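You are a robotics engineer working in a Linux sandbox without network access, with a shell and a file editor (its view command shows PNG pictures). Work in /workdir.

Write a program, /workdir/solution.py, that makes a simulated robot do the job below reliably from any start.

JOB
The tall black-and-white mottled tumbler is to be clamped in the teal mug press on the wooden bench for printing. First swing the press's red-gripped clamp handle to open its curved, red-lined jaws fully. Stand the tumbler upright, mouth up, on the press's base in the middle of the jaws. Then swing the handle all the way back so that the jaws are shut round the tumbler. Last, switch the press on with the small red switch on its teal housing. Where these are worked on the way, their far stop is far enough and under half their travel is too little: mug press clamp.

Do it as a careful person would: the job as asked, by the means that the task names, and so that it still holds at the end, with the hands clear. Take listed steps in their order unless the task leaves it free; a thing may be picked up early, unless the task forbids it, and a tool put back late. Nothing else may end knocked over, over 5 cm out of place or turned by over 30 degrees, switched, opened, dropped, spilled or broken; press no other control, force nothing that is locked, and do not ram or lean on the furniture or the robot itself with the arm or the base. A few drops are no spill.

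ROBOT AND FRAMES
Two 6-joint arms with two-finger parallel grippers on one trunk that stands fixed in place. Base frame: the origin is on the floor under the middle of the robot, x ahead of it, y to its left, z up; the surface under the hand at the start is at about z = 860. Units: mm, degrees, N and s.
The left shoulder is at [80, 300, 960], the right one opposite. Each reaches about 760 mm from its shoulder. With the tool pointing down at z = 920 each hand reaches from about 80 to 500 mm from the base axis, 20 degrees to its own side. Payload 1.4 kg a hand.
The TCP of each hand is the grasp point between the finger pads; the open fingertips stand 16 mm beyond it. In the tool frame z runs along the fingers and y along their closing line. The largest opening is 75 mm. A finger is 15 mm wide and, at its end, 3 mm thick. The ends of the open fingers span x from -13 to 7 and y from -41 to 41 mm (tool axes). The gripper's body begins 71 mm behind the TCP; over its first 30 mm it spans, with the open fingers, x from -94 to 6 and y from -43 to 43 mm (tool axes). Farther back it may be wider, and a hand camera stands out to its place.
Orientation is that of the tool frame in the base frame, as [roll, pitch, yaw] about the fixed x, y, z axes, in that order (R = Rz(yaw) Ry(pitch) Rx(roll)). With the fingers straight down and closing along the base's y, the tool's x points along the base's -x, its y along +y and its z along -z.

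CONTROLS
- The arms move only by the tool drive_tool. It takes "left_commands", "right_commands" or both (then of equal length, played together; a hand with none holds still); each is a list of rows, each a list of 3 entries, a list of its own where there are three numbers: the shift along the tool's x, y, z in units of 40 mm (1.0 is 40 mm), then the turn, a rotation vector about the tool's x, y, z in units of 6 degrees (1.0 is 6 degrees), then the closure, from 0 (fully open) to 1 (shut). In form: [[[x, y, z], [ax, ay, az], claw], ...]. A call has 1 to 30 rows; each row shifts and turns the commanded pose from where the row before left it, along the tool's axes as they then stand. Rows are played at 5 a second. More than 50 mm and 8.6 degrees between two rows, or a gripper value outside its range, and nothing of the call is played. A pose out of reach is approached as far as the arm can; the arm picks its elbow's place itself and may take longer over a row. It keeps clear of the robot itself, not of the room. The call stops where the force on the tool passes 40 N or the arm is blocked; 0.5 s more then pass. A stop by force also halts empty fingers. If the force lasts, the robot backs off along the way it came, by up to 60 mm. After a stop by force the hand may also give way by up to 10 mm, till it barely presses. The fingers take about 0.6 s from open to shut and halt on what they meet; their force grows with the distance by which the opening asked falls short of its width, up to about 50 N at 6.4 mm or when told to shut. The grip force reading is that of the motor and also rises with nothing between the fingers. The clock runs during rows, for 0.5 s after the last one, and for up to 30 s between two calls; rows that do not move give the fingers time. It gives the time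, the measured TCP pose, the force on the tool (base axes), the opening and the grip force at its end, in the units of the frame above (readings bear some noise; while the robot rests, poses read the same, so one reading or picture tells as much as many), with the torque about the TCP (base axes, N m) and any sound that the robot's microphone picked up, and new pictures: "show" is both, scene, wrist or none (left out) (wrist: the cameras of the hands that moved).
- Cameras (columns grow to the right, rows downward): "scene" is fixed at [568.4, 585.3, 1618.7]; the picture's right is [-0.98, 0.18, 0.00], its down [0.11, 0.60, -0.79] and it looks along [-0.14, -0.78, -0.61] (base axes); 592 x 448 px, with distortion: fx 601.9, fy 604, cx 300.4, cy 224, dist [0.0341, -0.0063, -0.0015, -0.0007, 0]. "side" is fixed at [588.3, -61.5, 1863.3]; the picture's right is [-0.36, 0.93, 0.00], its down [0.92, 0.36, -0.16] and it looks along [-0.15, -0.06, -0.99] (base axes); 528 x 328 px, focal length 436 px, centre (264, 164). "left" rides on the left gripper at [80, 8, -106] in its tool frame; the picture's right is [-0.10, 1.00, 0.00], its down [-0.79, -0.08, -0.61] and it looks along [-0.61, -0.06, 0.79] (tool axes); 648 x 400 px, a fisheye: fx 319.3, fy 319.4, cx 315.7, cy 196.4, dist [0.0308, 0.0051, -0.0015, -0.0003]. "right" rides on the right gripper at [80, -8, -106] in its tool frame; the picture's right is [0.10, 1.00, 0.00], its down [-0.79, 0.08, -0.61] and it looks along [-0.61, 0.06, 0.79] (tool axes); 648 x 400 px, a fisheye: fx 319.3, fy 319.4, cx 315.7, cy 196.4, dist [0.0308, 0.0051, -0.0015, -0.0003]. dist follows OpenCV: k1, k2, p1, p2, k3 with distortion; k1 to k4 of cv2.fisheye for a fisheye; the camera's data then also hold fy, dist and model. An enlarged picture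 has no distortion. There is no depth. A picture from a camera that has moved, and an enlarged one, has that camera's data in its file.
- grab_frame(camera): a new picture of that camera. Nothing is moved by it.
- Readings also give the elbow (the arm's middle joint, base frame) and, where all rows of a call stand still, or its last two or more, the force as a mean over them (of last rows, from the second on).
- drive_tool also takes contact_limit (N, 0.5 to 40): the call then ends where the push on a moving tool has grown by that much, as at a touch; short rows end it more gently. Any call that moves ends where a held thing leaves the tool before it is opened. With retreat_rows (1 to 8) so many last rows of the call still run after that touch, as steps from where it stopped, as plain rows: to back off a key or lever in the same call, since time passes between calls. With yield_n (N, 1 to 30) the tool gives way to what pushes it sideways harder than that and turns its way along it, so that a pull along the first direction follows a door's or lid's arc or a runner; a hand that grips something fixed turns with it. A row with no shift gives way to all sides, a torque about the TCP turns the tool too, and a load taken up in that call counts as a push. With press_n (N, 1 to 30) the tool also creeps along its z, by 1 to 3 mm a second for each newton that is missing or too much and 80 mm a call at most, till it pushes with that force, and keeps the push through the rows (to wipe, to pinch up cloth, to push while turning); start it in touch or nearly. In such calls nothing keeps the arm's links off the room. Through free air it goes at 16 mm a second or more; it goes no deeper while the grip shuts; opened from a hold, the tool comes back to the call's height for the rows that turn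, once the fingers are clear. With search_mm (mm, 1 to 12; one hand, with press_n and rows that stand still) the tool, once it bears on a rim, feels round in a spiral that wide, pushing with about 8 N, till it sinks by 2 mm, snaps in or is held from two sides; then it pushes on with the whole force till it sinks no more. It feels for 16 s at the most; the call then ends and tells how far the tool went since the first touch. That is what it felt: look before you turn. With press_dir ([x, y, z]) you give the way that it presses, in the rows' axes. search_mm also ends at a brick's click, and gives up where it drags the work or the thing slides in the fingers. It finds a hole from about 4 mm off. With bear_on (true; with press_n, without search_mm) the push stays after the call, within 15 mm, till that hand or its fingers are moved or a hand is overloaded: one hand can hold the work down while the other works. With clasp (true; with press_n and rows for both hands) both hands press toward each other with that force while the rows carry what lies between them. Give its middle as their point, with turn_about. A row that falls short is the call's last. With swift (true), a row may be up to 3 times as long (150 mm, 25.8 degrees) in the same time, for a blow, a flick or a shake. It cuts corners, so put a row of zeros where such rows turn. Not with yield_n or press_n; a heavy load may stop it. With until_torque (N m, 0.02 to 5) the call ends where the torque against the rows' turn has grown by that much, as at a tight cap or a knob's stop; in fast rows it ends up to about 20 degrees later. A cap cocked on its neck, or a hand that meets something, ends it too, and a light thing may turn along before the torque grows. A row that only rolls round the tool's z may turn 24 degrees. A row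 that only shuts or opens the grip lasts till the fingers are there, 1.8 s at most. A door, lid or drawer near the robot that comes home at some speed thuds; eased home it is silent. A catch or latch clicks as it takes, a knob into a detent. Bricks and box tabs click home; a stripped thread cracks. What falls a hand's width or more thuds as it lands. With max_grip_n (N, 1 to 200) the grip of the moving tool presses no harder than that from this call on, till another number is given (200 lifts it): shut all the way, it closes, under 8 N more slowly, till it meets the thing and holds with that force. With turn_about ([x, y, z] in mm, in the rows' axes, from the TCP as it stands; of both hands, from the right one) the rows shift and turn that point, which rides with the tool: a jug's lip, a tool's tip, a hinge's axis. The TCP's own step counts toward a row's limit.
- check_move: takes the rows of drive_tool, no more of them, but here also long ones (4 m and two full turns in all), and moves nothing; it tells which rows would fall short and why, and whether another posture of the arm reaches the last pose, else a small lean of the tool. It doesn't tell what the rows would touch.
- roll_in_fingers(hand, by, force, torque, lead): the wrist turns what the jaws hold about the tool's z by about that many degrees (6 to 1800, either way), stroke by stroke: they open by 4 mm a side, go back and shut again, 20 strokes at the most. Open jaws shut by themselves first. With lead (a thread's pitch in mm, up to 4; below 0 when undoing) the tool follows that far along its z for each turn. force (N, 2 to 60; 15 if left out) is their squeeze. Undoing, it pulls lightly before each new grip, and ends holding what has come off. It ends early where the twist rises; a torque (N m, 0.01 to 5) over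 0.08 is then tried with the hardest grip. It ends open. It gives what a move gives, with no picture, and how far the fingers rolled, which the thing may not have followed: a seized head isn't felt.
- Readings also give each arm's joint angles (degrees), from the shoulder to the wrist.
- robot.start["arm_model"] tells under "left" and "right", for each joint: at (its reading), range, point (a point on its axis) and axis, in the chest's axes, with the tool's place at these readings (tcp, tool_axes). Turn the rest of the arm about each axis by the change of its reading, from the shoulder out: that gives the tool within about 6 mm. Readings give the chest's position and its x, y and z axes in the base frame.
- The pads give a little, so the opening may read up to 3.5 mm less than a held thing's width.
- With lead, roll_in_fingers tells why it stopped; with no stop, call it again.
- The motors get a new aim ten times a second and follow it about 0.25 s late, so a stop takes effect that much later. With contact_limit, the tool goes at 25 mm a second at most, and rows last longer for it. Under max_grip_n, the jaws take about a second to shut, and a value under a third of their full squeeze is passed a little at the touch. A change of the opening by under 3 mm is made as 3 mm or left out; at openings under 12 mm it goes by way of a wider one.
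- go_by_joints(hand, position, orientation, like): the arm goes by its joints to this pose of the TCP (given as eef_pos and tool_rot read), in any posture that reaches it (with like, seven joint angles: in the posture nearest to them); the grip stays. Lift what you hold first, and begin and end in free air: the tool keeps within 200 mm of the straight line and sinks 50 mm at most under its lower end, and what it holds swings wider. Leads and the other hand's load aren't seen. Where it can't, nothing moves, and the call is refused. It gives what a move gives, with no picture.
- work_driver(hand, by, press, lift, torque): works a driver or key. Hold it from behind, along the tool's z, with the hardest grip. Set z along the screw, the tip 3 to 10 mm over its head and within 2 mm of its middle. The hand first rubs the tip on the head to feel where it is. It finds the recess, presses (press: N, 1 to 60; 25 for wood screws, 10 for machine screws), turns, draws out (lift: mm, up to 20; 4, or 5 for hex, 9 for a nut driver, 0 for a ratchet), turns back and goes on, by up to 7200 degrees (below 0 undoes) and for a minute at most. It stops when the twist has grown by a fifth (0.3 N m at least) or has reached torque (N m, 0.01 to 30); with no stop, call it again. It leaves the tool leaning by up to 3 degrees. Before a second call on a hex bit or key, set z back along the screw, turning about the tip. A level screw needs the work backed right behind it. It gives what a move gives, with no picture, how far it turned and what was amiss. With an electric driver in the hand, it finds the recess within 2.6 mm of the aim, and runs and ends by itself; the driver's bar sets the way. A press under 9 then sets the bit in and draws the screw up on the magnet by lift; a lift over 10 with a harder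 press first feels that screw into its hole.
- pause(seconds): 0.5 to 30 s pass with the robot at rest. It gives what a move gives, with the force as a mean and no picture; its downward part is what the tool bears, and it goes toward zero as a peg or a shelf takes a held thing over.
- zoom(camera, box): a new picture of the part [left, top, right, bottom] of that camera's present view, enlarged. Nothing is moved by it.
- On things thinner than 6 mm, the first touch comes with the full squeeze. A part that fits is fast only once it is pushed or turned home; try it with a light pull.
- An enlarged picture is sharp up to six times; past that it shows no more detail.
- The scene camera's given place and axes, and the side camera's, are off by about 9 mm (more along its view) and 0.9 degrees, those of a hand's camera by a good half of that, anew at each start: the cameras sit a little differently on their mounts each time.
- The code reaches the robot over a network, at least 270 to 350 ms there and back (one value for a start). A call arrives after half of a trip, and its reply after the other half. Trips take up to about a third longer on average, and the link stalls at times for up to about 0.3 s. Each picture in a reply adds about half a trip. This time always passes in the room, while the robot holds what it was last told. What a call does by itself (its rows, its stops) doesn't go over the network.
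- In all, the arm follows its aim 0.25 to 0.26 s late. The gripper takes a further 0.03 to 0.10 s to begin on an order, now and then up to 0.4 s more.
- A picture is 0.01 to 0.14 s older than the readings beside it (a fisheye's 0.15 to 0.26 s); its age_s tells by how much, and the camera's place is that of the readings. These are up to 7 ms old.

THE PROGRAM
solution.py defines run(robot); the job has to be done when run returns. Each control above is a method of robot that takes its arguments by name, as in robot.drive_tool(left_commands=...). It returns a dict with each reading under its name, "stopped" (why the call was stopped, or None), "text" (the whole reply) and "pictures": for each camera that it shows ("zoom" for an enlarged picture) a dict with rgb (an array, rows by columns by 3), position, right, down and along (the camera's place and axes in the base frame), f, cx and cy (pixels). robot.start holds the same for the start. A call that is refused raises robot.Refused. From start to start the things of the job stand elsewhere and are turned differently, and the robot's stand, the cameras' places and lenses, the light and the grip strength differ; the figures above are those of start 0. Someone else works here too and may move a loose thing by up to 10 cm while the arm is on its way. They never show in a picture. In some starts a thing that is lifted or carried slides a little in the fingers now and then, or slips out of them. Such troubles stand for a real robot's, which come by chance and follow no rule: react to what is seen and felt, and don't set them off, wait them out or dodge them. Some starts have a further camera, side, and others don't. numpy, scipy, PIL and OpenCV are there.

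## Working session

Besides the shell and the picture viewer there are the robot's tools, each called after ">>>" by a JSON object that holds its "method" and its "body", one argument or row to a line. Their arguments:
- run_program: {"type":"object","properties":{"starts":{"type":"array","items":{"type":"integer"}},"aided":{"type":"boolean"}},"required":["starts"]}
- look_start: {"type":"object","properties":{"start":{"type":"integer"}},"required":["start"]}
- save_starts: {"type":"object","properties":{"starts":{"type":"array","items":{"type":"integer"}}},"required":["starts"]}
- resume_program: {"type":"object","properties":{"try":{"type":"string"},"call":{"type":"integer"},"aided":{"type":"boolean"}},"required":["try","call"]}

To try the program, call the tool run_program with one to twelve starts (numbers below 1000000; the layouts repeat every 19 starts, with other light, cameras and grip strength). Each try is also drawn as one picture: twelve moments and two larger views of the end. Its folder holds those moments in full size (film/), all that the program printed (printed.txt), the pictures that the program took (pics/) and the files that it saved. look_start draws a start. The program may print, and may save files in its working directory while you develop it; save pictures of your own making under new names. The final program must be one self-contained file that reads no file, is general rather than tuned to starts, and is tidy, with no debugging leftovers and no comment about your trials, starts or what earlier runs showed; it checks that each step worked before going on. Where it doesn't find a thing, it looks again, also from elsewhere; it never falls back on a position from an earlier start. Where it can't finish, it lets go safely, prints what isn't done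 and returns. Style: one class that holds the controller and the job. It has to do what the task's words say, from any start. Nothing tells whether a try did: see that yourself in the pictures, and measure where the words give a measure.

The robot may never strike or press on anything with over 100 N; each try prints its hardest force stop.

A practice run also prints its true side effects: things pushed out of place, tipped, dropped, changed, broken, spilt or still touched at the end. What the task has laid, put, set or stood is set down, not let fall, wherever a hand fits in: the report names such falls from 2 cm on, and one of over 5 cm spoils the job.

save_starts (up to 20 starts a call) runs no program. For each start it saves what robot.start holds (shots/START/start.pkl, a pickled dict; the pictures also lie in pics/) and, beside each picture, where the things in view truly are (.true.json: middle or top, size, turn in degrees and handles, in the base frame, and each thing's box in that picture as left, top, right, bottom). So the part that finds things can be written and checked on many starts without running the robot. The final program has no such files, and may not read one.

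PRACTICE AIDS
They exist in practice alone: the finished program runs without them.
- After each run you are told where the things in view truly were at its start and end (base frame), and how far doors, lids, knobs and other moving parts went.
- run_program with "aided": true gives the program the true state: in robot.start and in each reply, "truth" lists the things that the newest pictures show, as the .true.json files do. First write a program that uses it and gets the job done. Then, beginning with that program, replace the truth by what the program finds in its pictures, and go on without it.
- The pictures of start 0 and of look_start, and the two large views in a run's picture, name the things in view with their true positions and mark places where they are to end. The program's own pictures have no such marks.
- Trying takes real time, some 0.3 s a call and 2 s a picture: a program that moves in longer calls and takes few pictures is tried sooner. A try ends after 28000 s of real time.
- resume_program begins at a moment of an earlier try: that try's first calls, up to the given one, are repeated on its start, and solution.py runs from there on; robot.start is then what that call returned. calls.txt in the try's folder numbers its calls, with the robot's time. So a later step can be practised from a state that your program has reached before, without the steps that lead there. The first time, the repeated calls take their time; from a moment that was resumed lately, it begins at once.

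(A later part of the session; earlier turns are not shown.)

```bash
cd /workdir && cat src/a_head.py
```

```text
"""Clamp the tall tumbler in the mug press and switch the press on.

Shape models of the press, the tumbler and the fingers are matched to the edges in
the pictures. One Kalman filter holds where the things are together with the errors
of the cameras and of the hand's readings, so the right hand can be steered by sight.
Units are mm, degrees and N; a pose is a 4 x 4 matrix in the base frame.
"""
import itertools

import cv2
import numpy as np
from scipy.spatial import ConvexHull
from scipy.spatial.transform import Rotation

BENCH_Z = 860.0

# The press's own frame stands on the bench under the jaws, x toward the press's back.
BASE_TOP = 22.0
SEAT = np.array([0.5, -5.0, BASE_TOP])
HINGE = np.array([52.2, -9.2, 0.0])
HANDLE = np.array([-97.2, 54.8, 104.0])
JAW_TRAVEL = 40.0
SWITCH_PIVOT = np.array([-70.0, -128.0, 56.0])
SWITCH_TRAVEL = 44.0

CUP_HEIGHT, CUP_FOOT, CUP_MOUTH = 210.0, 33.8, 36.8
CUP_WEIGHT = 3.0
CUP_GRIP = 200
HOLD_HEIGHT, HOLD_PITCH = 115.0, 15.0
CARRY_LIFT, SEAT_LIFT = 15.0, 12.0

FULL_OPENING = 75.0
ARM_AXIS = {"right": np.array([60.0, -300.0, 960.0]), "left": np.array([60.0, 300.0, 960.0])}
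SHOULDER_OFFSET, UPPER_ARM, FOREARM, FOREARM_BEND, WRIST_LINK = 20.0, 264.0, 252.2, 13.76, 74.0
WRIST_IN_TOOL = np.array([-44.0, 0.0, -166.3])
JOINT_RANGE = np.array([[-148, 173], [-88, 118], [2, 175], [-88, 88], [2, 178], [-118, 118]])
JOINT_STIFFNESS = np.array([80, 80, 80, 12, 10.5, 10])  # N m per radian
JOINT_DEAD_BAND = np.array([0.2, 0.65, 0.75, 0.8, 0.35, 0.3])

# Balls (x, y, z, radius) in the tool frame that cover the hand.
HAND_BALLS = np.array(
    [(1, y, 8, 9) for y in (-39, 0, 39)] + [(-8, y, -15, 17) for y in (-41, 0, 41)]
    + [(x, y, -48, 22) for x in (-5, -35) for y in (-48, 0, 48)]
    + [(x, y, -85, 26) for x in (-15, -72) for y in (-22, 22)]
    + [(-44, 0, -120, 42), (-44, 0, -166, 42), (5, 0, -112, 12), (30, -3, -110, 12),
       (55, -6, -108, 12), (80, -8, -106, 20)], float)

# Layout of the filter's state.
PRESS, JAW, SWITCH, CUP = slice(0, 3), slice(3, 4), slice(4, 5), slice(5, 10)
HAND, MOUNT = slice(10, 16), slice(16, 22)
FIXED_CAMERAS = {"scene": slice(22, 28), "side": slice(28, 34)}
STATE_SIZE = 34
HAND_SPREAD = np.array([5, 5, 5, 2.5, 2.5, 2.5])

BODY, MOVING_JAW, LEVER, TUMBLER, TOOL, FINGER_A, FINGER_B = range(7)
PARTS = {"press": (BODY, MOVING_JAW, LEVER), "cup": (TUMBLER,), "fingers": (FINGER_A, FINGER_B)}
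NOTHING, TEAL, RED, BLACK, MOTTLED, DARK, STEEL, UNSEEN = range(8)


# ---------------------------------------------------------------- geometry

def unit(v):
    return v / np.linalg.norm(v, axis=-1, keepdims=True)


def ramp(value, low, high):
    return np.clip((value - low) / (high - low), 0, 1)


def turn(vector):
    return Rotation.from_rotvec(vector, degrees=True).as_matrix()


def turn_of(matrix):
    return Rotation.from_matrix(matrix).as_rotvec(degrees=True)


def pose(place=(0, 0, 0), rotation=np.eye(3)):
    place = np.asarray(place, float)
    result = np.zeros(place.shape[:-1] + (4, 4))
    result[..., :3, :3], result[..., :3, 3], result[..., 3, 3] = rotation, place, 1
    return result


def nudged(frame, error):
    """The frame shifted by error[:3] and turned about its origin by error[3:]."""
    return pose(frame[:3, 3] + error[:3], turn(error[3:]) @ frame[:3, :3])


def placed(frame, points):
    return np.asarray(points, float) @ frame[..., :3, :3].swapaxes(-1, -2) + frame[..., None, :3, 3]


def spot(frame, point):
    return frame[:3, :3] @ point + frame[:3, 3]


def heading(yaw, pitch=0.0):
    yaw, pitch = np.radians([yaw, pitch])
    return np.array([np.cos(yaw) * np.cos(pitch), np.sin(yaw) * np.cos(pitch), -np.sin(pitch)])


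def bearing(vector):
    return np.degrees(np.arctan2(vector[..., 1], vector[..., 0]))


def tool_pose(stance):
    """Stances are [x, y, z, yaw, pitch]: the fingers close level and point pitch below level."""
    stance = np.asarray(stance, float)
    angles = (stance[..., 3:] + [0, 90]).reshape(-1, 2)
    rotation = Rotation.from_euler("ZY", angles, degrees=True).as_matrix()
    return pose(stance[..., :3], rotation.reshape(stance.shape[:-1] + (3, 3)))


def stance_of(frame):
    yaw = bearing(frame[:3, 1]) - 90
    along = frame[:3, 2]
    pitch = np.degrees(np.arctan2(-along[2], along @ heading(yaw)))
    return np.r_[frame[:3, 3], (yaw + 180) % 360 - 180, pitch]


# ---------------------------------------------------------------- the arm

def joints_for(frames, side="right"):
    """Joint angles for a stack of tool poses, and by how many mm each is out of reach."""
    wrist = placed(frames, [WRIST_IN_TOOL])[:, 0] - ARM_AXIS[side]
    swing = bearing(wrist)
    in_plane = turn(np.outer(-swing, [0, 0, 1])) @ frames[:, :3, :3]
    tip, bend, roll = Rotation.from_matrix(in_plane).as_euler("YXZ").T
    tip = (tip + np.pi / 2) % (2 * np.pi) - np.pi / 2
    out = np.hypot(wrist[:, 0], wrist[:, 1]) - SHOULDER_OFFSET - WRIST_LINK * np.sin(tip)
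    up = wrist[:, 2] - WRIST_LINK * np.cos(tip)
    span = np.hypot(out, up)
    fold = np.arccos(np.clip((span**2 - UPPER_ARM**2 - FOREARM**2) / (2 * UPPER_ARM * FOREARM), -1, 1))
    shoulder = np.arctan2(out, up) - np.arctan2(FOREARM * np.sin(fold), UPPER_ARM + FOREARM * np.cos(fold))
    elbow = fold + np.radians(FOREARM_BEND)
    rest = np.degrees([shoulder, elbow, tip - shoulder - elbow, bend + np.pi / 2, roll])
    return np.column_stack([swing, *rest]), np.maximum(span - UPPER_ARM - FOREARM + 8, 0)


def arm_chain(joints, side="right"):
    """Tool poses for a stack of joint angles, with a point and the axis of every joint."""
    bend = np.radians(FOREARM_BEND)
    links = [(0, 0, 0), (SHOULDER_OFFSET, 0, 0), (0, 0, UPPER_ARM),
             (-FOREARM * np.sin(bend), 0, FOREARM * np.cos(bend)), (0, 0, WRIST_LINK), (0, 0, 0)]
    rotation, point = np.tile(np.eye(3), (len(joints), 1, 1)), ARM_AXIS[side]
    points, axes = [], []
    for link, axis, angle in zip(links, np.eye(3)[[2, 1, 1, 1, 0, 2]], (joints - [0, 0, 0, 0, 90, 0]).T):
        point = point + rotation @ link
        points.append(point)
        axes.append(rotation @ axis)
        rotation = rotation @ turn(np.outer(angle, axis))
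    return pose(point - rotation @ WRIST_IN_TOOL, rotation), np.stack(points, 1), np.stack(axes, 1)


def arm_balls(frames, side="right"):
    """Centres and radii of balls that cover the hand and then the arm, for a stack of poses."""
    _, points, axes = arm_chain(joints_for(frames, side)[0], side)
    share = np.linspace(0, 1, 7)[:, None]
    links = [points[:, None, i] * (1 - share) + points[:, None, i + 1] * share for i in (1, 2)]
    motor = points[:, None, 4] - 55 * axes[:, None, 4]
    centres = np.concatenate([placed(frames, HAND_BALLS[:, :3]), motor, *links], 1)
    return centres, np.r_[HAND_BALLS[:, 3], np.full(15, 38)]


# ---------------------------------------------------------------- shapes

def convex(part, colour, corners, rounding=0.0, step=5.0):
    """A convex piece: its planes, and points on its edges with their direction and two normals."""
    points = np.array(corners, float)
    if rounding:
        ball = unit(np.array([d for d in itertools.product((-1, 0, 1), repeat=3) if any(d)], float))
        points = (points[:, None] + rounding * ball).reshape(-1, 3)
    hull = ConvexHull(points)
    normals, edges = hull.equations[:, :3], []
    for i, (triangle, neighbours) in enumerate(zip(hull.simplices, hull.neighbors)):
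        for k, j in enumerate(neighbours):
            a, b = points[np.delete(triangle, k)]
            count = round(np.linalg.norm(b - a) / step)
            if j > i and normals[i] @ normals[j] < 0.9999:
                edges += [np.r_[a + (b - a) * (n + 0.5) / count, unit(b - a), normals[i], normals[j]]
                          for n in range(count)]
    return {"part": part, "colour": colour, "planes": np.unique(hull.equations.round(5), axis=0),
            "edges": np.reshape(edges, (-1, 12))}


def box(*spans):
    return list(itertools.product(*spans))


def arc(centre, radius, heights, angles):
    return [(centre[0] + radius * np.cos(a), centre[1] + radius * np.sin(a), z)
            for z in heights for a in np.radians(angles)]


def shapes():
    circle = np.arange(0, 360, 11.25)
    housing = [(-65, 20), (-65, 88.5), (1.8, 145.4), (105, 145.4), (105, 20)]
    display = [(-45.7, 112.1), (-25.4, 129.4), (-44.9, 111.1), (-24.6, 128.4)]
    pieces = [
        convex(BODY, TEAL, box((-72.6, 113.2), (-167.8, 87.6), (13, 14.6)), 7, 8),
        convex(BODY, TEAL, [(x, y, z) for x, z in housing for y in (-164.5, -91.2)], 5.1, 8),
        convex(BODY, BLACK, box((-70.3, -69), (-139.9, -116.1), (33.1, 78.6))),
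        convex(BODY, BLACK, [(x, y, z) for x, z in display for y in (-157.8, -98.2)]),
        convex(BODY, STEEL, arc(HINGE, 5, (22, 101), circle[::4])),
        convex(LEVER, RED, box((-19.3, 2), (-5.5, 5.5), (-2.2, 2.2)), 1.5, 2.5),
        convex(MOVING_JAW, RED, arc(HANDLE, 9.7, (49.8, 124.8), circle[::2]), step=3.5),
        convex(MOVING_JAW, STEEL, [(x, y + d, z) for x, y in ((-24, 33), (-92, 53))
                                   for d in (-5, 5) for z in (69, 81)]),
        convex(TUMBLER, MOTTLED, arc((0, 0), CUP_FOOT, [0], circle) + arc((0, 0), CUP_MOUTH, [CUP_HEIGHT], circle)),
        convex(TOOL, UNSEEN, box((-94, 22), (-70, 70), (-100, -52))),
    ]
    for part, first, last in ((BODY, -3, -131), (MOVING_JAW, 7, 133)):
        angles = np.linspace(first, last, 11)
        for pair in zip(angles, angles[1:]):
            for colour, radii, top in ((RED, (40.3, 45.8), 96), (STEEL, (45.8, 48.5), 98)):
                corners = [p for r in radii for p in arc((0.7, -9.8), r, (23.4, top), pair)]
                pieces.append(convex(part, colour, corners))
    sections = [(16, -4.6, 6.7, 2.7), (4, -15.6, 7.3, 4.3), (-12.8, -26.7, 8.2, 6.5), (-55, -54.5, 8.9, 23.3)]
    for part, side in ((FINGER_A, 1), (FINGER_B, -1)):
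        for group in (sections[:3], sections[2:]):
            corners = [(x, side * y, z) for z, back, front, thick in group for x in (back, front) for y in (0, thick)]
            pieces.append(convex(part, DARK, corners, step=2.5))
    return pieces


# ---------------------------------------------------------------- pictures

def to_pixels(picture, points):
    """Pixel places of points that are given in the camera's frame."""
    x, y, z = np.moveaxis(points, -1, 0)
    k = picture.get("dist", np.zeros(5))
    if picture.get("model") == "fisheye":
        radius = np.hypot(x, y) + 1e-9
        angle = np.arctan2(radius, z)
        scale = angle * np.polyval([k[3], k[2], k[1], k[0], 1], angle**2) / radius
        u, v = x * scale, y * scale
    else:
        a, b = x / np.maximum(z, 1e-3), y / np.maximum(z, 1e-3)
        s = np.minimum(a * a + b * b, 1)
        scale = np.polyval([k[4], k[1], k[0], 1], s)
        u = a * scale + 2 * k[2] * a * b + k[3] * (s + 2 * a * a)
        v = b * scale + 2 * k[3] * a * b + k[2] * (s + 2 * b * b)
    return np.stack([picture["cx"] + picture["f"] * u, picture["cy"] + picture.get("fy", picture["f"]) * v], -1)


def in_picture(picture, pixels):
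    height, width = picture["rgb"].shape[:2]
    return ((pixels > 3) & (pixels < (width - 4, height - 4))).all(-1)


def colours_at(picture, pixels):
    grid = pixels.reshape(len(pixels), -1, 2).astype(np.float32)
    found = cv2.remap(picture["smooth"], grid, None, cv2.INTER_LINEAR, borderMode=cv2.BORDER_REPLICATE)
    return found.reshape(pixels.shape[:-1] + (3,))


def tealness(rgb):
    r, g, b = np.moveaxis(rgb, -1, 0)
    return ramp((g - r) / (g + 12), 0.12, 0.3) * ramp(b / (g + 1), 0.5, 0.65) * ramp(b / (g + 1), 1.5, 1.25)


def redness(rgb):
    r, g, b = np.moveaxis(rgb, -1, 0)
    return ramp((r - g) / (r + 10), 0.42, 0.56) * ramp((g - b) / (r + 10), 0.26, 0.18)


def warmth(rgb):
    return np.log((rgb[..., 0] + 10) / (rgb[..., 2] + 10))


def greyness(rgb):
    return ramp(warmth(rgb), 0.7, 0.4) * (1 - tealness(rgb))


def border_fit(colour, inside, outside):
    """How well colours on both sides of each outline point suit the piece that it bounds."""
    fit = np.zeros(inside.shape[:-1])
    for kind in np.unique(colour):
        a, b = inside[colour == kind], outside[colour == kind]
        if kind == TEAL:
            value = tealness(a) * (1 - tealness(b))
        elif kind == RED:
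            value = redness(a) * (1 - redness(b))
        elif kind == BLACK:
            value = tealness(b) * (1 - tealness(a)) * (1 - redness(a))
        elif kind == DARK:
            value = ramp(b.mean(-1) / (a.mean(-1) + 5), 1.2, 1.6) * ramp(a.mean(-1), 120, 90)
        else:
            coloured = np.maximum(ramp(warmth(b) - warmth(a), 0.1, 0.3), tealness(b))
            unlike = ramp(np.abs(np.log((b.mean(-1) + 10) / (a.mean(-1) + 10))), 0.05, 0.3)
            value = ramp(warmth(a), 0.85, 0.6) * (1 - tealness(a)) * np.maximum(coloured, 0.5 * unlike)
        fit[colour == kind] = value
    return fit


def best_shift(picture, outline, span):
    """The shift of the whole outline in the picture that suits the colours best."""
    step = max(span / 12, 1.5)
    shifts = np.array(box(*[np.arange(-span, span + step / 2, step)] * 2))
    pixels, normals = outline["pixels"][:, None] + shifts, outline["normals"][:, None]
    score = sum(border_fit(outline["colour"], colours_at(picture, pixels - gap * normals),
                           colours_at(picture, pixels + gap * normals)).mean(0) for gap in (step, 2.5 * step))
    return shifts[np.argmax(score - 0.1 * (shifts**2).sum(1) / span**2)], step


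def nearest_edges(picture, outline, spread):
    """For each outline point, the distance outward to the likeliest edge and its strength."""
    reach = int(2 * np.max(spread)) + 1
    normals = outline["normals"][:, None]
    line = outline["pixels"][:, None] + np.arange(-reach - 3, reach + 4)[:, None] * normals
    colours = sum(colours_at(picture, line + k * normals[..., ::-1] * [-1, 1]) for k in (-1.5, 0, 1.5)) / 3
    slope = np.linalg.norm(colours[:, 4:-2] - colours[:, 2:-4], axis=2)
    peak = (slope[:, 1:-1] >= slope[:, :-2]) & (slope[:, 1:-1] >= slope[:, 2:])
    strength = peak * (border_fit(outline["colour"], colours[:, :-6], colours[:, 6:]) * slope / (slope + 12))[:, 1:-1]
    offsets, rows = np.arange(1 - reach, reach), np.arange(len(slope))
    best = np.argmax(strength * np.exp(-0.5 * (offsets / np.reshape(spread, (-1, 1)))**2), axis=1)
    before, top, after = (slope[rows, best + k] for k in range(3))
    fraction = np.clip(0.5 * (before - after) / np.minimum(before - 2 * top + after, -1e-6), -0.5, 0.5)
    return offsets[best] + fraction, strength[rows, best]
```

```bash
cd /workdir && cat src/b_see.py
```

```text
class MugPressJob:
    """Sees the press and the tumbler, steers the right arm and does the job's four steps."""

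    class Failed(Exception):
        """A step could not be done."""

    class Dropped(Failed):
        """The tumbler has left the fingers."""

    def __init__(self, robot):
        self.robot = robot
        self.readings = dict(robot.start)
        self.pieces = shapes()
        self.state = np.zeros(STATE_SIZE)
        self.covariance = np.zeros((STATE_SIZE, STATE_SIZE))
        self.restart(HAND, 0, HAND_SPREAD)
        self.restart(MOUNT, 0, [4.5, 4.5, 4.5, 0.4, 0.4, 0.4])
        for entries in FIXED_CAMERAS.values():
            self.restart(entries, 0, [7, 7, 7, 0.7, 0.7, 0.7])
        self.known = set()
        self.finger_views = 0
        self.held = None
        self.command = self.read_pose()
        self.claw = 0.0
        self.load = 0.0
        self.drag = np.zeros(6)
        self.dead_band = np.array([JOINT_DEAD_BAND, JOINT_DEAD_BAND])
        self.random = np.random.default_rng(0)

    # ------------------------------------------------------------ what is believed

    def restart(self, entries, value, spread):
        self.state[entries] = value
        self.covariance[entries, :] = self.covariance[:, entries] = 0
        self.loosen(entries, spread)

    def loosen(self, entries, spread):
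        index = np.arange(STATE_SIZE)[entries]
        self.covariance[index, index] += np.square(spread)

    def read_pose(self, side="right"):
        rotation = Rotation.from_euler("xyz", self.readings[side + "_tool_rot"], degrees=True)
        return pose(self.readings[side + "_eef_pos"], rotation.as_matrix())

    def frames(self, state=None):
        """The poses of all parts, in the order of their numbers."""
        state = self.state if state is None else state
        x, y, yaw = state[PRESS]
        body = pose((x, y, BENCH_Z), turn([0, 0, yaw]))
        jaw = body @ pose(HINGE, turn([0, 0, -state[JAW][0]])) @ pose(-HINGE)
        lever = body @ pose(SWITCH_PIVOT, turn([0, state[SWITCH][0] - SWITCH_TRAVEL / 2, 0]))
        tool = nudged(self.read_pose(), state[HAND])
        cup = pose(state[CUP][:3], turn([*state[CUP][3:], 0]))
        if self.held is not None:
            cup = tool @ self.held @ cup
        half = self.readings["right_opening"] / 2
        return np.array([body, jaw, lever, cup, tool, tool @ pose((0, half, 0)), tool @ pose((0, -half, 0))])

    def camera(self, picture, state=None):
        state = self.state if state is None else state
        if picture["name"] in FIXED_CAMERAS:
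            return nudged(picture["pose"], state[FIXED_CAMERAS[picture["name"]]])
        read = self.read_pose()
        return nudged(read, state[HAND]) @ nudged(np.linalg.inv(read) @ picture["pose"], state[MOUNT])

    def pixels(self, picture, points):
        """Where points of the room lie in a picture, and whether the robot leaves them in view."""
        camera = self.camera(picture)
        local = (points - camera[:3, 3]) @ camera[:3, :3]
        pixels = to_pixels(picture, local)
        seen = in_picture(picture, pixels) & (local[..., 2] > 15)
        if picture["name"] in FIXED_CAMERAS:
            distance = np.linalg.norm(local, axis=-1)
            for side, tool in (("right", self.frames()[TOOL]), ("left", self.read_pose("left"))):
                centres, radii = arm_balls(tool[None], side)
                for centre, radius in zip((centres[0] - camera[:3, 3]) @ camera[:3, :3], radii):
                    along = local @ centre / distance
                    seen &= (along > distance) | (centre @ centre - along**2 > (radius + 4)**2)
        return pixels, seen

    # ------------------------------------------------------------ matching shapes to pictures

    def shown(self):
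        return [piece for piece in self.pieces if piece["part"] >= TOOL
                or any(piece["part"] in PARTS[thing] for thing in self.known)]

    def cast(self, frames, eye, rays):
        """Distance to the first piece on each ray, and that piece's colour."""
        pieces = self.shown()
        inverse = np.linalg.inv(frames)
        planes = np.vstack([piece["planes"] @ inverse[piece["part"]] for piece in pieces])
        first = np.cumsum([0] + [len(piece["planes"]) for piece in pieces[:-1]])
        slope = rays @ planes[:, :3].T + 1e-12
        meet = -(planes[:, :3] @ eye + planes[:, 3]) / slope
        enter = np.maximum.reduceat(np.where(slope < 0, meet, -np.inf), first, 1)
        leave = np.minimum.reduceat(np.where(slope > 0, meet, np.inf), first, 1)
        enter[(enter > leave) | (enter < 0)] = np.inf
        colour = np.array([piece["colour"] for piece in pieces])[enter.argmin(1)]
        return enter.min(1), np.where(np.isfinite(enter.min(1)), colour, NOTHING)

    def outline(self, picture, state, parts):
        """Points on the borders of these parts that the camera should see."""
        frames, camera = self.frames(state), self.camera(picture, state)
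        eye, found = camera[:3, 3], []
        for piece in self.pieces:
            if piece["part"] in parts and piece["colour"] < STEEL:
                frame, edges = frames[piece["part"]], piece["edges"]
                sight = edges[:, :3] - (eye - frame[:3, 3]) @ frame[:3, :3]
                edges = edges[((sight * edges[:, 6:9]).sum(1) < 0) != ((sight * edges[:, 9:]).sum(1) < 0)]
                found.append(np.column_stack([placed(frame, edges[:, :3]), edges[:, 3:6] @ frame[:3, :3].T, edges[:, :3],
                                              np.tile([piece["part"], piece["colour"]], (len(edges), 1))]))
        found = np.vstack(found)
        found = found[self.pixels(picture, found[:, :3])[1]]
        points, tangents, colour = found[:, :3], found[:, 3:6], found[:, 10]
        rays, distance = unit(points - eye), np.linalg.norm(points - eye, axis=1)
        across = unit(np.cross(rays, tangents))
        left, right = (self.cast(frames, eye, rays + k * 1.5 / picture["f"] * across)[1] for k in (-1, 1))
        across[right == colour] *= -1
        beyond = np.where(right == colour, left, right)
        keep = ((left == colour) != (right == colour)) & (self.cast(frames, eye, rays)[0] > distance - 1.5)
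        keep &= (beyond != UNSEEN) & (beyond != DARK) & ~((colour == TEAL) & (beyond != NOTHING))
        pixels, ahead, aside = (to_pixels(picture, (points + 0.1 * d - eye) @ camera[:3, :3])
                                for d in (0, tangents, across))
        normals = unit(ahead - pixels)[:, ::-1] * [-1, 1]
        normals *= np.sign(((aside - pixels) * normals).sum(1))[:, None]
        outline = {"local": found[:, 6:9], "part": found[:, 9].astype(int), "colour": colour,
                   "pixels": pixels, "normals": normals, "distance": distance}
        return {key: value[keep] for key, value in outline.items()}

    def sensitivity(self, picture, state, outline):
        """How each outline point moves in the picture with each entry of the state."""
        def project(at):
            frames = np.linalg.inv(self.camera(picture, at)) @ self.frames(at)
            return to_pixels(picture, placed(frames[outline["part"]], outline["local"][:, None])[:, 0])
        middle = project(state)
        return np.stack([(project(state + step) - middle) / 0.02 for step in 0.02 * np.eye(STATE_SIZE)], -1)

    def update(self, rows, wanted, weight):
        """The change of the state and its new covariance after measurements of rows @ change."""
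        information = rows.T @ (weight[:, None] * rows)
        covariance = np.linalg.solve(np.eye(STATE_SIZE) + self.covariance @ information, self.covariance)
        return covariance @ rows.T @ (weight * wanted), (covariance + covariance.T) / 2

    def match(self, picture, thing):
        """Update the belief by a thing's edges: True if they fit, False if not, None if out of view."""
        state = self.state.copy()
        outline = self.outline(picture, state, PARTS[thing])
        if len(outline["part"]) < 25:
            return None
        drift = np.median(self.sensitivity(picture, state, outline), axis=0)
        span = min(3 * np.sqrt(np.linalg.eigvalsh(drift @ self.covariance @ drift.T)[-1]), 120)
        if span > 6:
            shift, step = best_shift(picture, outline, span)
            state += self.update(drift, shift, np.full(2, 1 / step**2))[0]
        for widest in [w for w in (span / 5, span / 8, span / 13) if w > 3] + [3, 2, 1.5]:
            outline = self.outline(picture, state, PARTS[thing])
            if len(outline["part"]) < 20:
                return False
            rows = np.einsum("np,nps->ns", outline["normals"], self.sensitivity(picture, state, outline))
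            spread = np.sqrt(np.einsum("ns,st,nt->n", rows, self.covariance, rows))
            misfit, strength = nearest_edges(picture, outline, np.clip(2 * spread, 1.5, widest))
            noise = np.hypot(widest / 2.5, 0.4 * picture["f"] / outline["distance"])
            wanted = misfit + rows @ (state - self.state)
            # Neighbouring points err alike, so the last round, which sets the covariance, trusts them less.
            trust = (0.1 if widest < 2 else 0.6) * strength * (strength > 0.12)
            for _ in range(4):
                change, covariance = self.update(rows, wanted, trust / (noise**2 + misfit**2))
                misfit = wanted - rows @ change
            state = self.state + change
        fitting = (strength > 0.12) & (np.abs(misfit) < 2 * noise)
        picture[thing] = fitting.mean(), len(fitting)
        if fitting.mean() < (0.75 if thing == "fingers" else 0.5):
            return False
        self.state, self.covariance = state, covariance
        return True

    def scan(self, pictures, entries, part, values):
        """Set a joint of the press to the value at which its red part suits the pictures best."""
        scores = np.zeros(len(values))
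        for picture, (i, value) in itertools.product(pictures, enumerate(values)):
            state = self.state.copy()
            state[entries] = value
            outline = self.outline(picture, state, (part,))
            if len(outline["part"]):
                offsets, strength = nearest_edges(picture, outline, 3)
                scores[i] += (strength * np.exp(-(offsets / 4)**2) - 0.1).sum()
        self.restart(entries, values[scores.argmax()], values[1] - values[0])
        return scores.max() > 3

    # ------------------------------------------------------------ searching the bench

    def search_press(self, pictures):
        """Try all places and turns of the press: its corners must be teal and its grips red."""
        step, margin = 6, 40
        xs, ys = np.arange(150, 1150, step), np.arange(-750, 650, step)
        marks = [(p, tealness) for p in box((-72, 20, 112), (-166, -40, 86), [18])
                 + box((5, 102), (-160, -95), [143]) + box([-62], (-160, -95), [85])]
        marks += [((*HANDLE[:2], z), redness) for z in (70, 110)]
        layers = {}
        for (_, _, z), kind in marks:
            if z not in layers:
                points = np.stack(np.broadcast_arrays(xs[:, None], ys, BENCH_Z + z), -1)
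                views = [self.pixels(picture, points) + (picture,) for picture in pictures]
                layers[z] = sum(cv2.blur(np.where(seen, kind(colours_at(picture, pixels)) - 0.5, 0), (3, 3))
                                for pixels, seen, picture in views)
        best = (0.0, None)
        for yaw in range(-45, 46, 3):
            score = 0
            for point, _ in marks:
                i, j = margin + np.round(turn([0, 0, yaw])[:2] @ point / step).astype(int)
                score = score + layers[point[2]][i:i + len(xs) - 2 * margin, j:j + len(ys) - 2 * margin]
            i, j = np.unravel_index(score.argmax(), score.shape)
            if score[i, j] > best[0]:
                best = score[i, j], (xs[margin + i], ys[margin + j], yaw)
        if best[0] < 0.12 * len(marks):
            return False
        self.restart(PRESS, best[1], [15, 15, 4])
        self.known.add("press")
        if not any([self.match(picture, "press") for picture in pictures]):
            self.known.remove("press")
        return "press" in self.known

    def cup_evidence(self, picture, feet):
        """For each place of the foot, how much the picture shows a grey, mottled column there."""
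        eye = self.camera(picture)[:3, 3]
        toward = unit((eye - feet) * [1, 1, 0])[:, None]
        aside, up = np.cross(toward, [0, 0, 1]), np.array([0, 0, 1])
        inner = np.array(box(np.linspace(30, 190, 8), (-26, 0, 26), [0]) + box([205], (-18, -6, 6, 18), (-22, 22)))
        outer = np.array(box(np.linspace(10, 210, 8), (-46, 46), [0]) + box([215], (-25, -8, 8, 25), [-46]))
        samples = []
        for table in (inner, outer):
            pixels, seen = self.pixels(picture, feet[:, None] + table[:, :1] * up + table[:, 1:2] * aside
                                       + table[:, 2:] * toward)
            colours = colours_at(picture, pixels)
            samples.append((greyness(colours), seen, np.log(colours.mean(-1) + 10)))
        (grey, seen, light), (grey_around, seen_around, _) = samples
        count = seen.sum(1) + 1e-3
        mean = (light * seen).sum(1) / count
        mottling = ramp((np.abs(light - mean[:, None]) * seen).sum(1) / count, 0.08, 0.22)
        filled = ramp((grey * seen).sum(1) / count, 0.55, 0.95)
        apart = ((1 - grey_around) * seen_around).sum(1) / len(outer)
        return (filled * (0.3 + 0.7 * mottling) * (0.4 + apart) - 0.3) * count / len(inner)

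    def search_cup(self, pictures, near=None):
        """Look for the standing tumbler all over the arm's reach, or within 15 cm of a place."""
        xs, ys = np.arange(310, 790, 7.0), np.arange(-450, 240, 7.0)
        feet = np.stack(np.broadcast_arrays(xs[:, None], ys, BENCH_Z), -1)
        score = sum(cv2.dilate(self.cup_evidence(picture, feet.reshape(-1, 3)).reshape(feet.shape[:2]), np.ones((2, 2)))
                    for picture in pictures)
        if near is not None:
            score[np.linalg.norm((feet - near)[..., :2], axis=-1) > 150] = -1
        index = np.unravel_index(score.argmax(), score.shape)
        self.last_score = score[index]
        self.known.discard("cup")
        if score[index] < 0.25:
            return False
        self.restart(CUP, [*(feet[index] - [3.5, 3.5, 0]), 0, 0], [18, 18, 0.3, 0.1, 0.1])
        self.known.add("cup")
        if not any([self.match(picture, "cup") for picture in pictures]):
            self.known.remove("cup")
        return "cup" in self.known

    def unpack(self, reply):
        """The pictures of a reply from the fixed cameras and the right hand, made ready for use."""
        pictures = []
        for name in ("side", "scene", "right"):
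            if name in reply.get("pictures", {}):
                picture = dict(reply["pictures"][name], name=name)
                u, _, v = np.linalg.svd(np.column_stack([picture[k] for k in ("right", "down", "along")]))
                picture["pose"] = pose(picture["position"], u @ v)
                picture["smooth"] = cv2.GaussianBlur(np.asarray(picture["rgb"], np.float32), (0, 0), 0.7)
                pictures.append(picture)
        return pictures

    def look(self, reply=None):
        """Update the belief from a reply's pictures, and search again for what is no longer there."""
        pictures = self.unpack(reply) if reply else self.all_pictures()
        self.loosen(CUP, [1, 1, 0, 0, 0] if self.held is None else [0.7, 0.7, 2, 1, 1])
        if self.finger_views < 3 and self.claw < 0.5:
            self.finger_views += bool(self.match(pictures[-1], "fingers"))
        for thing in ("press", "cup"):
            found = [self.match(picture, thing) for picture in pictures] if thing in self.known else [False]
            if False in found and (thing == "cup" or True not in found):
                if reply:
                    return self.look()
                self.find_again(pictures, thing, True in found)
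        return pictures

    def all_pictures(self):
        names = [name for name in ("side", "scene", "right") if name in self.robot.start["pictures"]]
        return [picture for name in names for picture in self.unpack(self.robot.grab_frame(camera=name))]

    def find_again(self, pictures, thing, partly_seen):
        before = self.state.copy(), self.covariance.copy(), set(self.known)
        if thing == "press":
            found = self.search_press(pictures)
        elif self.held is not None:
            self.loosen(CUP, [2, 2, 10, 4, 4])
            found = any([self.match(picture, "cup") for picture in pictures])
        elif "cup" in self.known and self.cup_on_press():
            self.loosen(CUP, [10, 10, 0, 1, 1])
            found = any([self.match(picture, "cup") for picture in pictures])
        else:
            found = self.search_cup(pictures, self.state[CUP][:3].copy() if "cup" in self.known else None)
        if not found and (partly_seen or thing == "press" or self.held is not None):
            self.state, self.covariance, self.known = before

    def cup_on_press(self):
        return self.state[CUP][2] > BENCH_Z + BASE_TOP / 2
```

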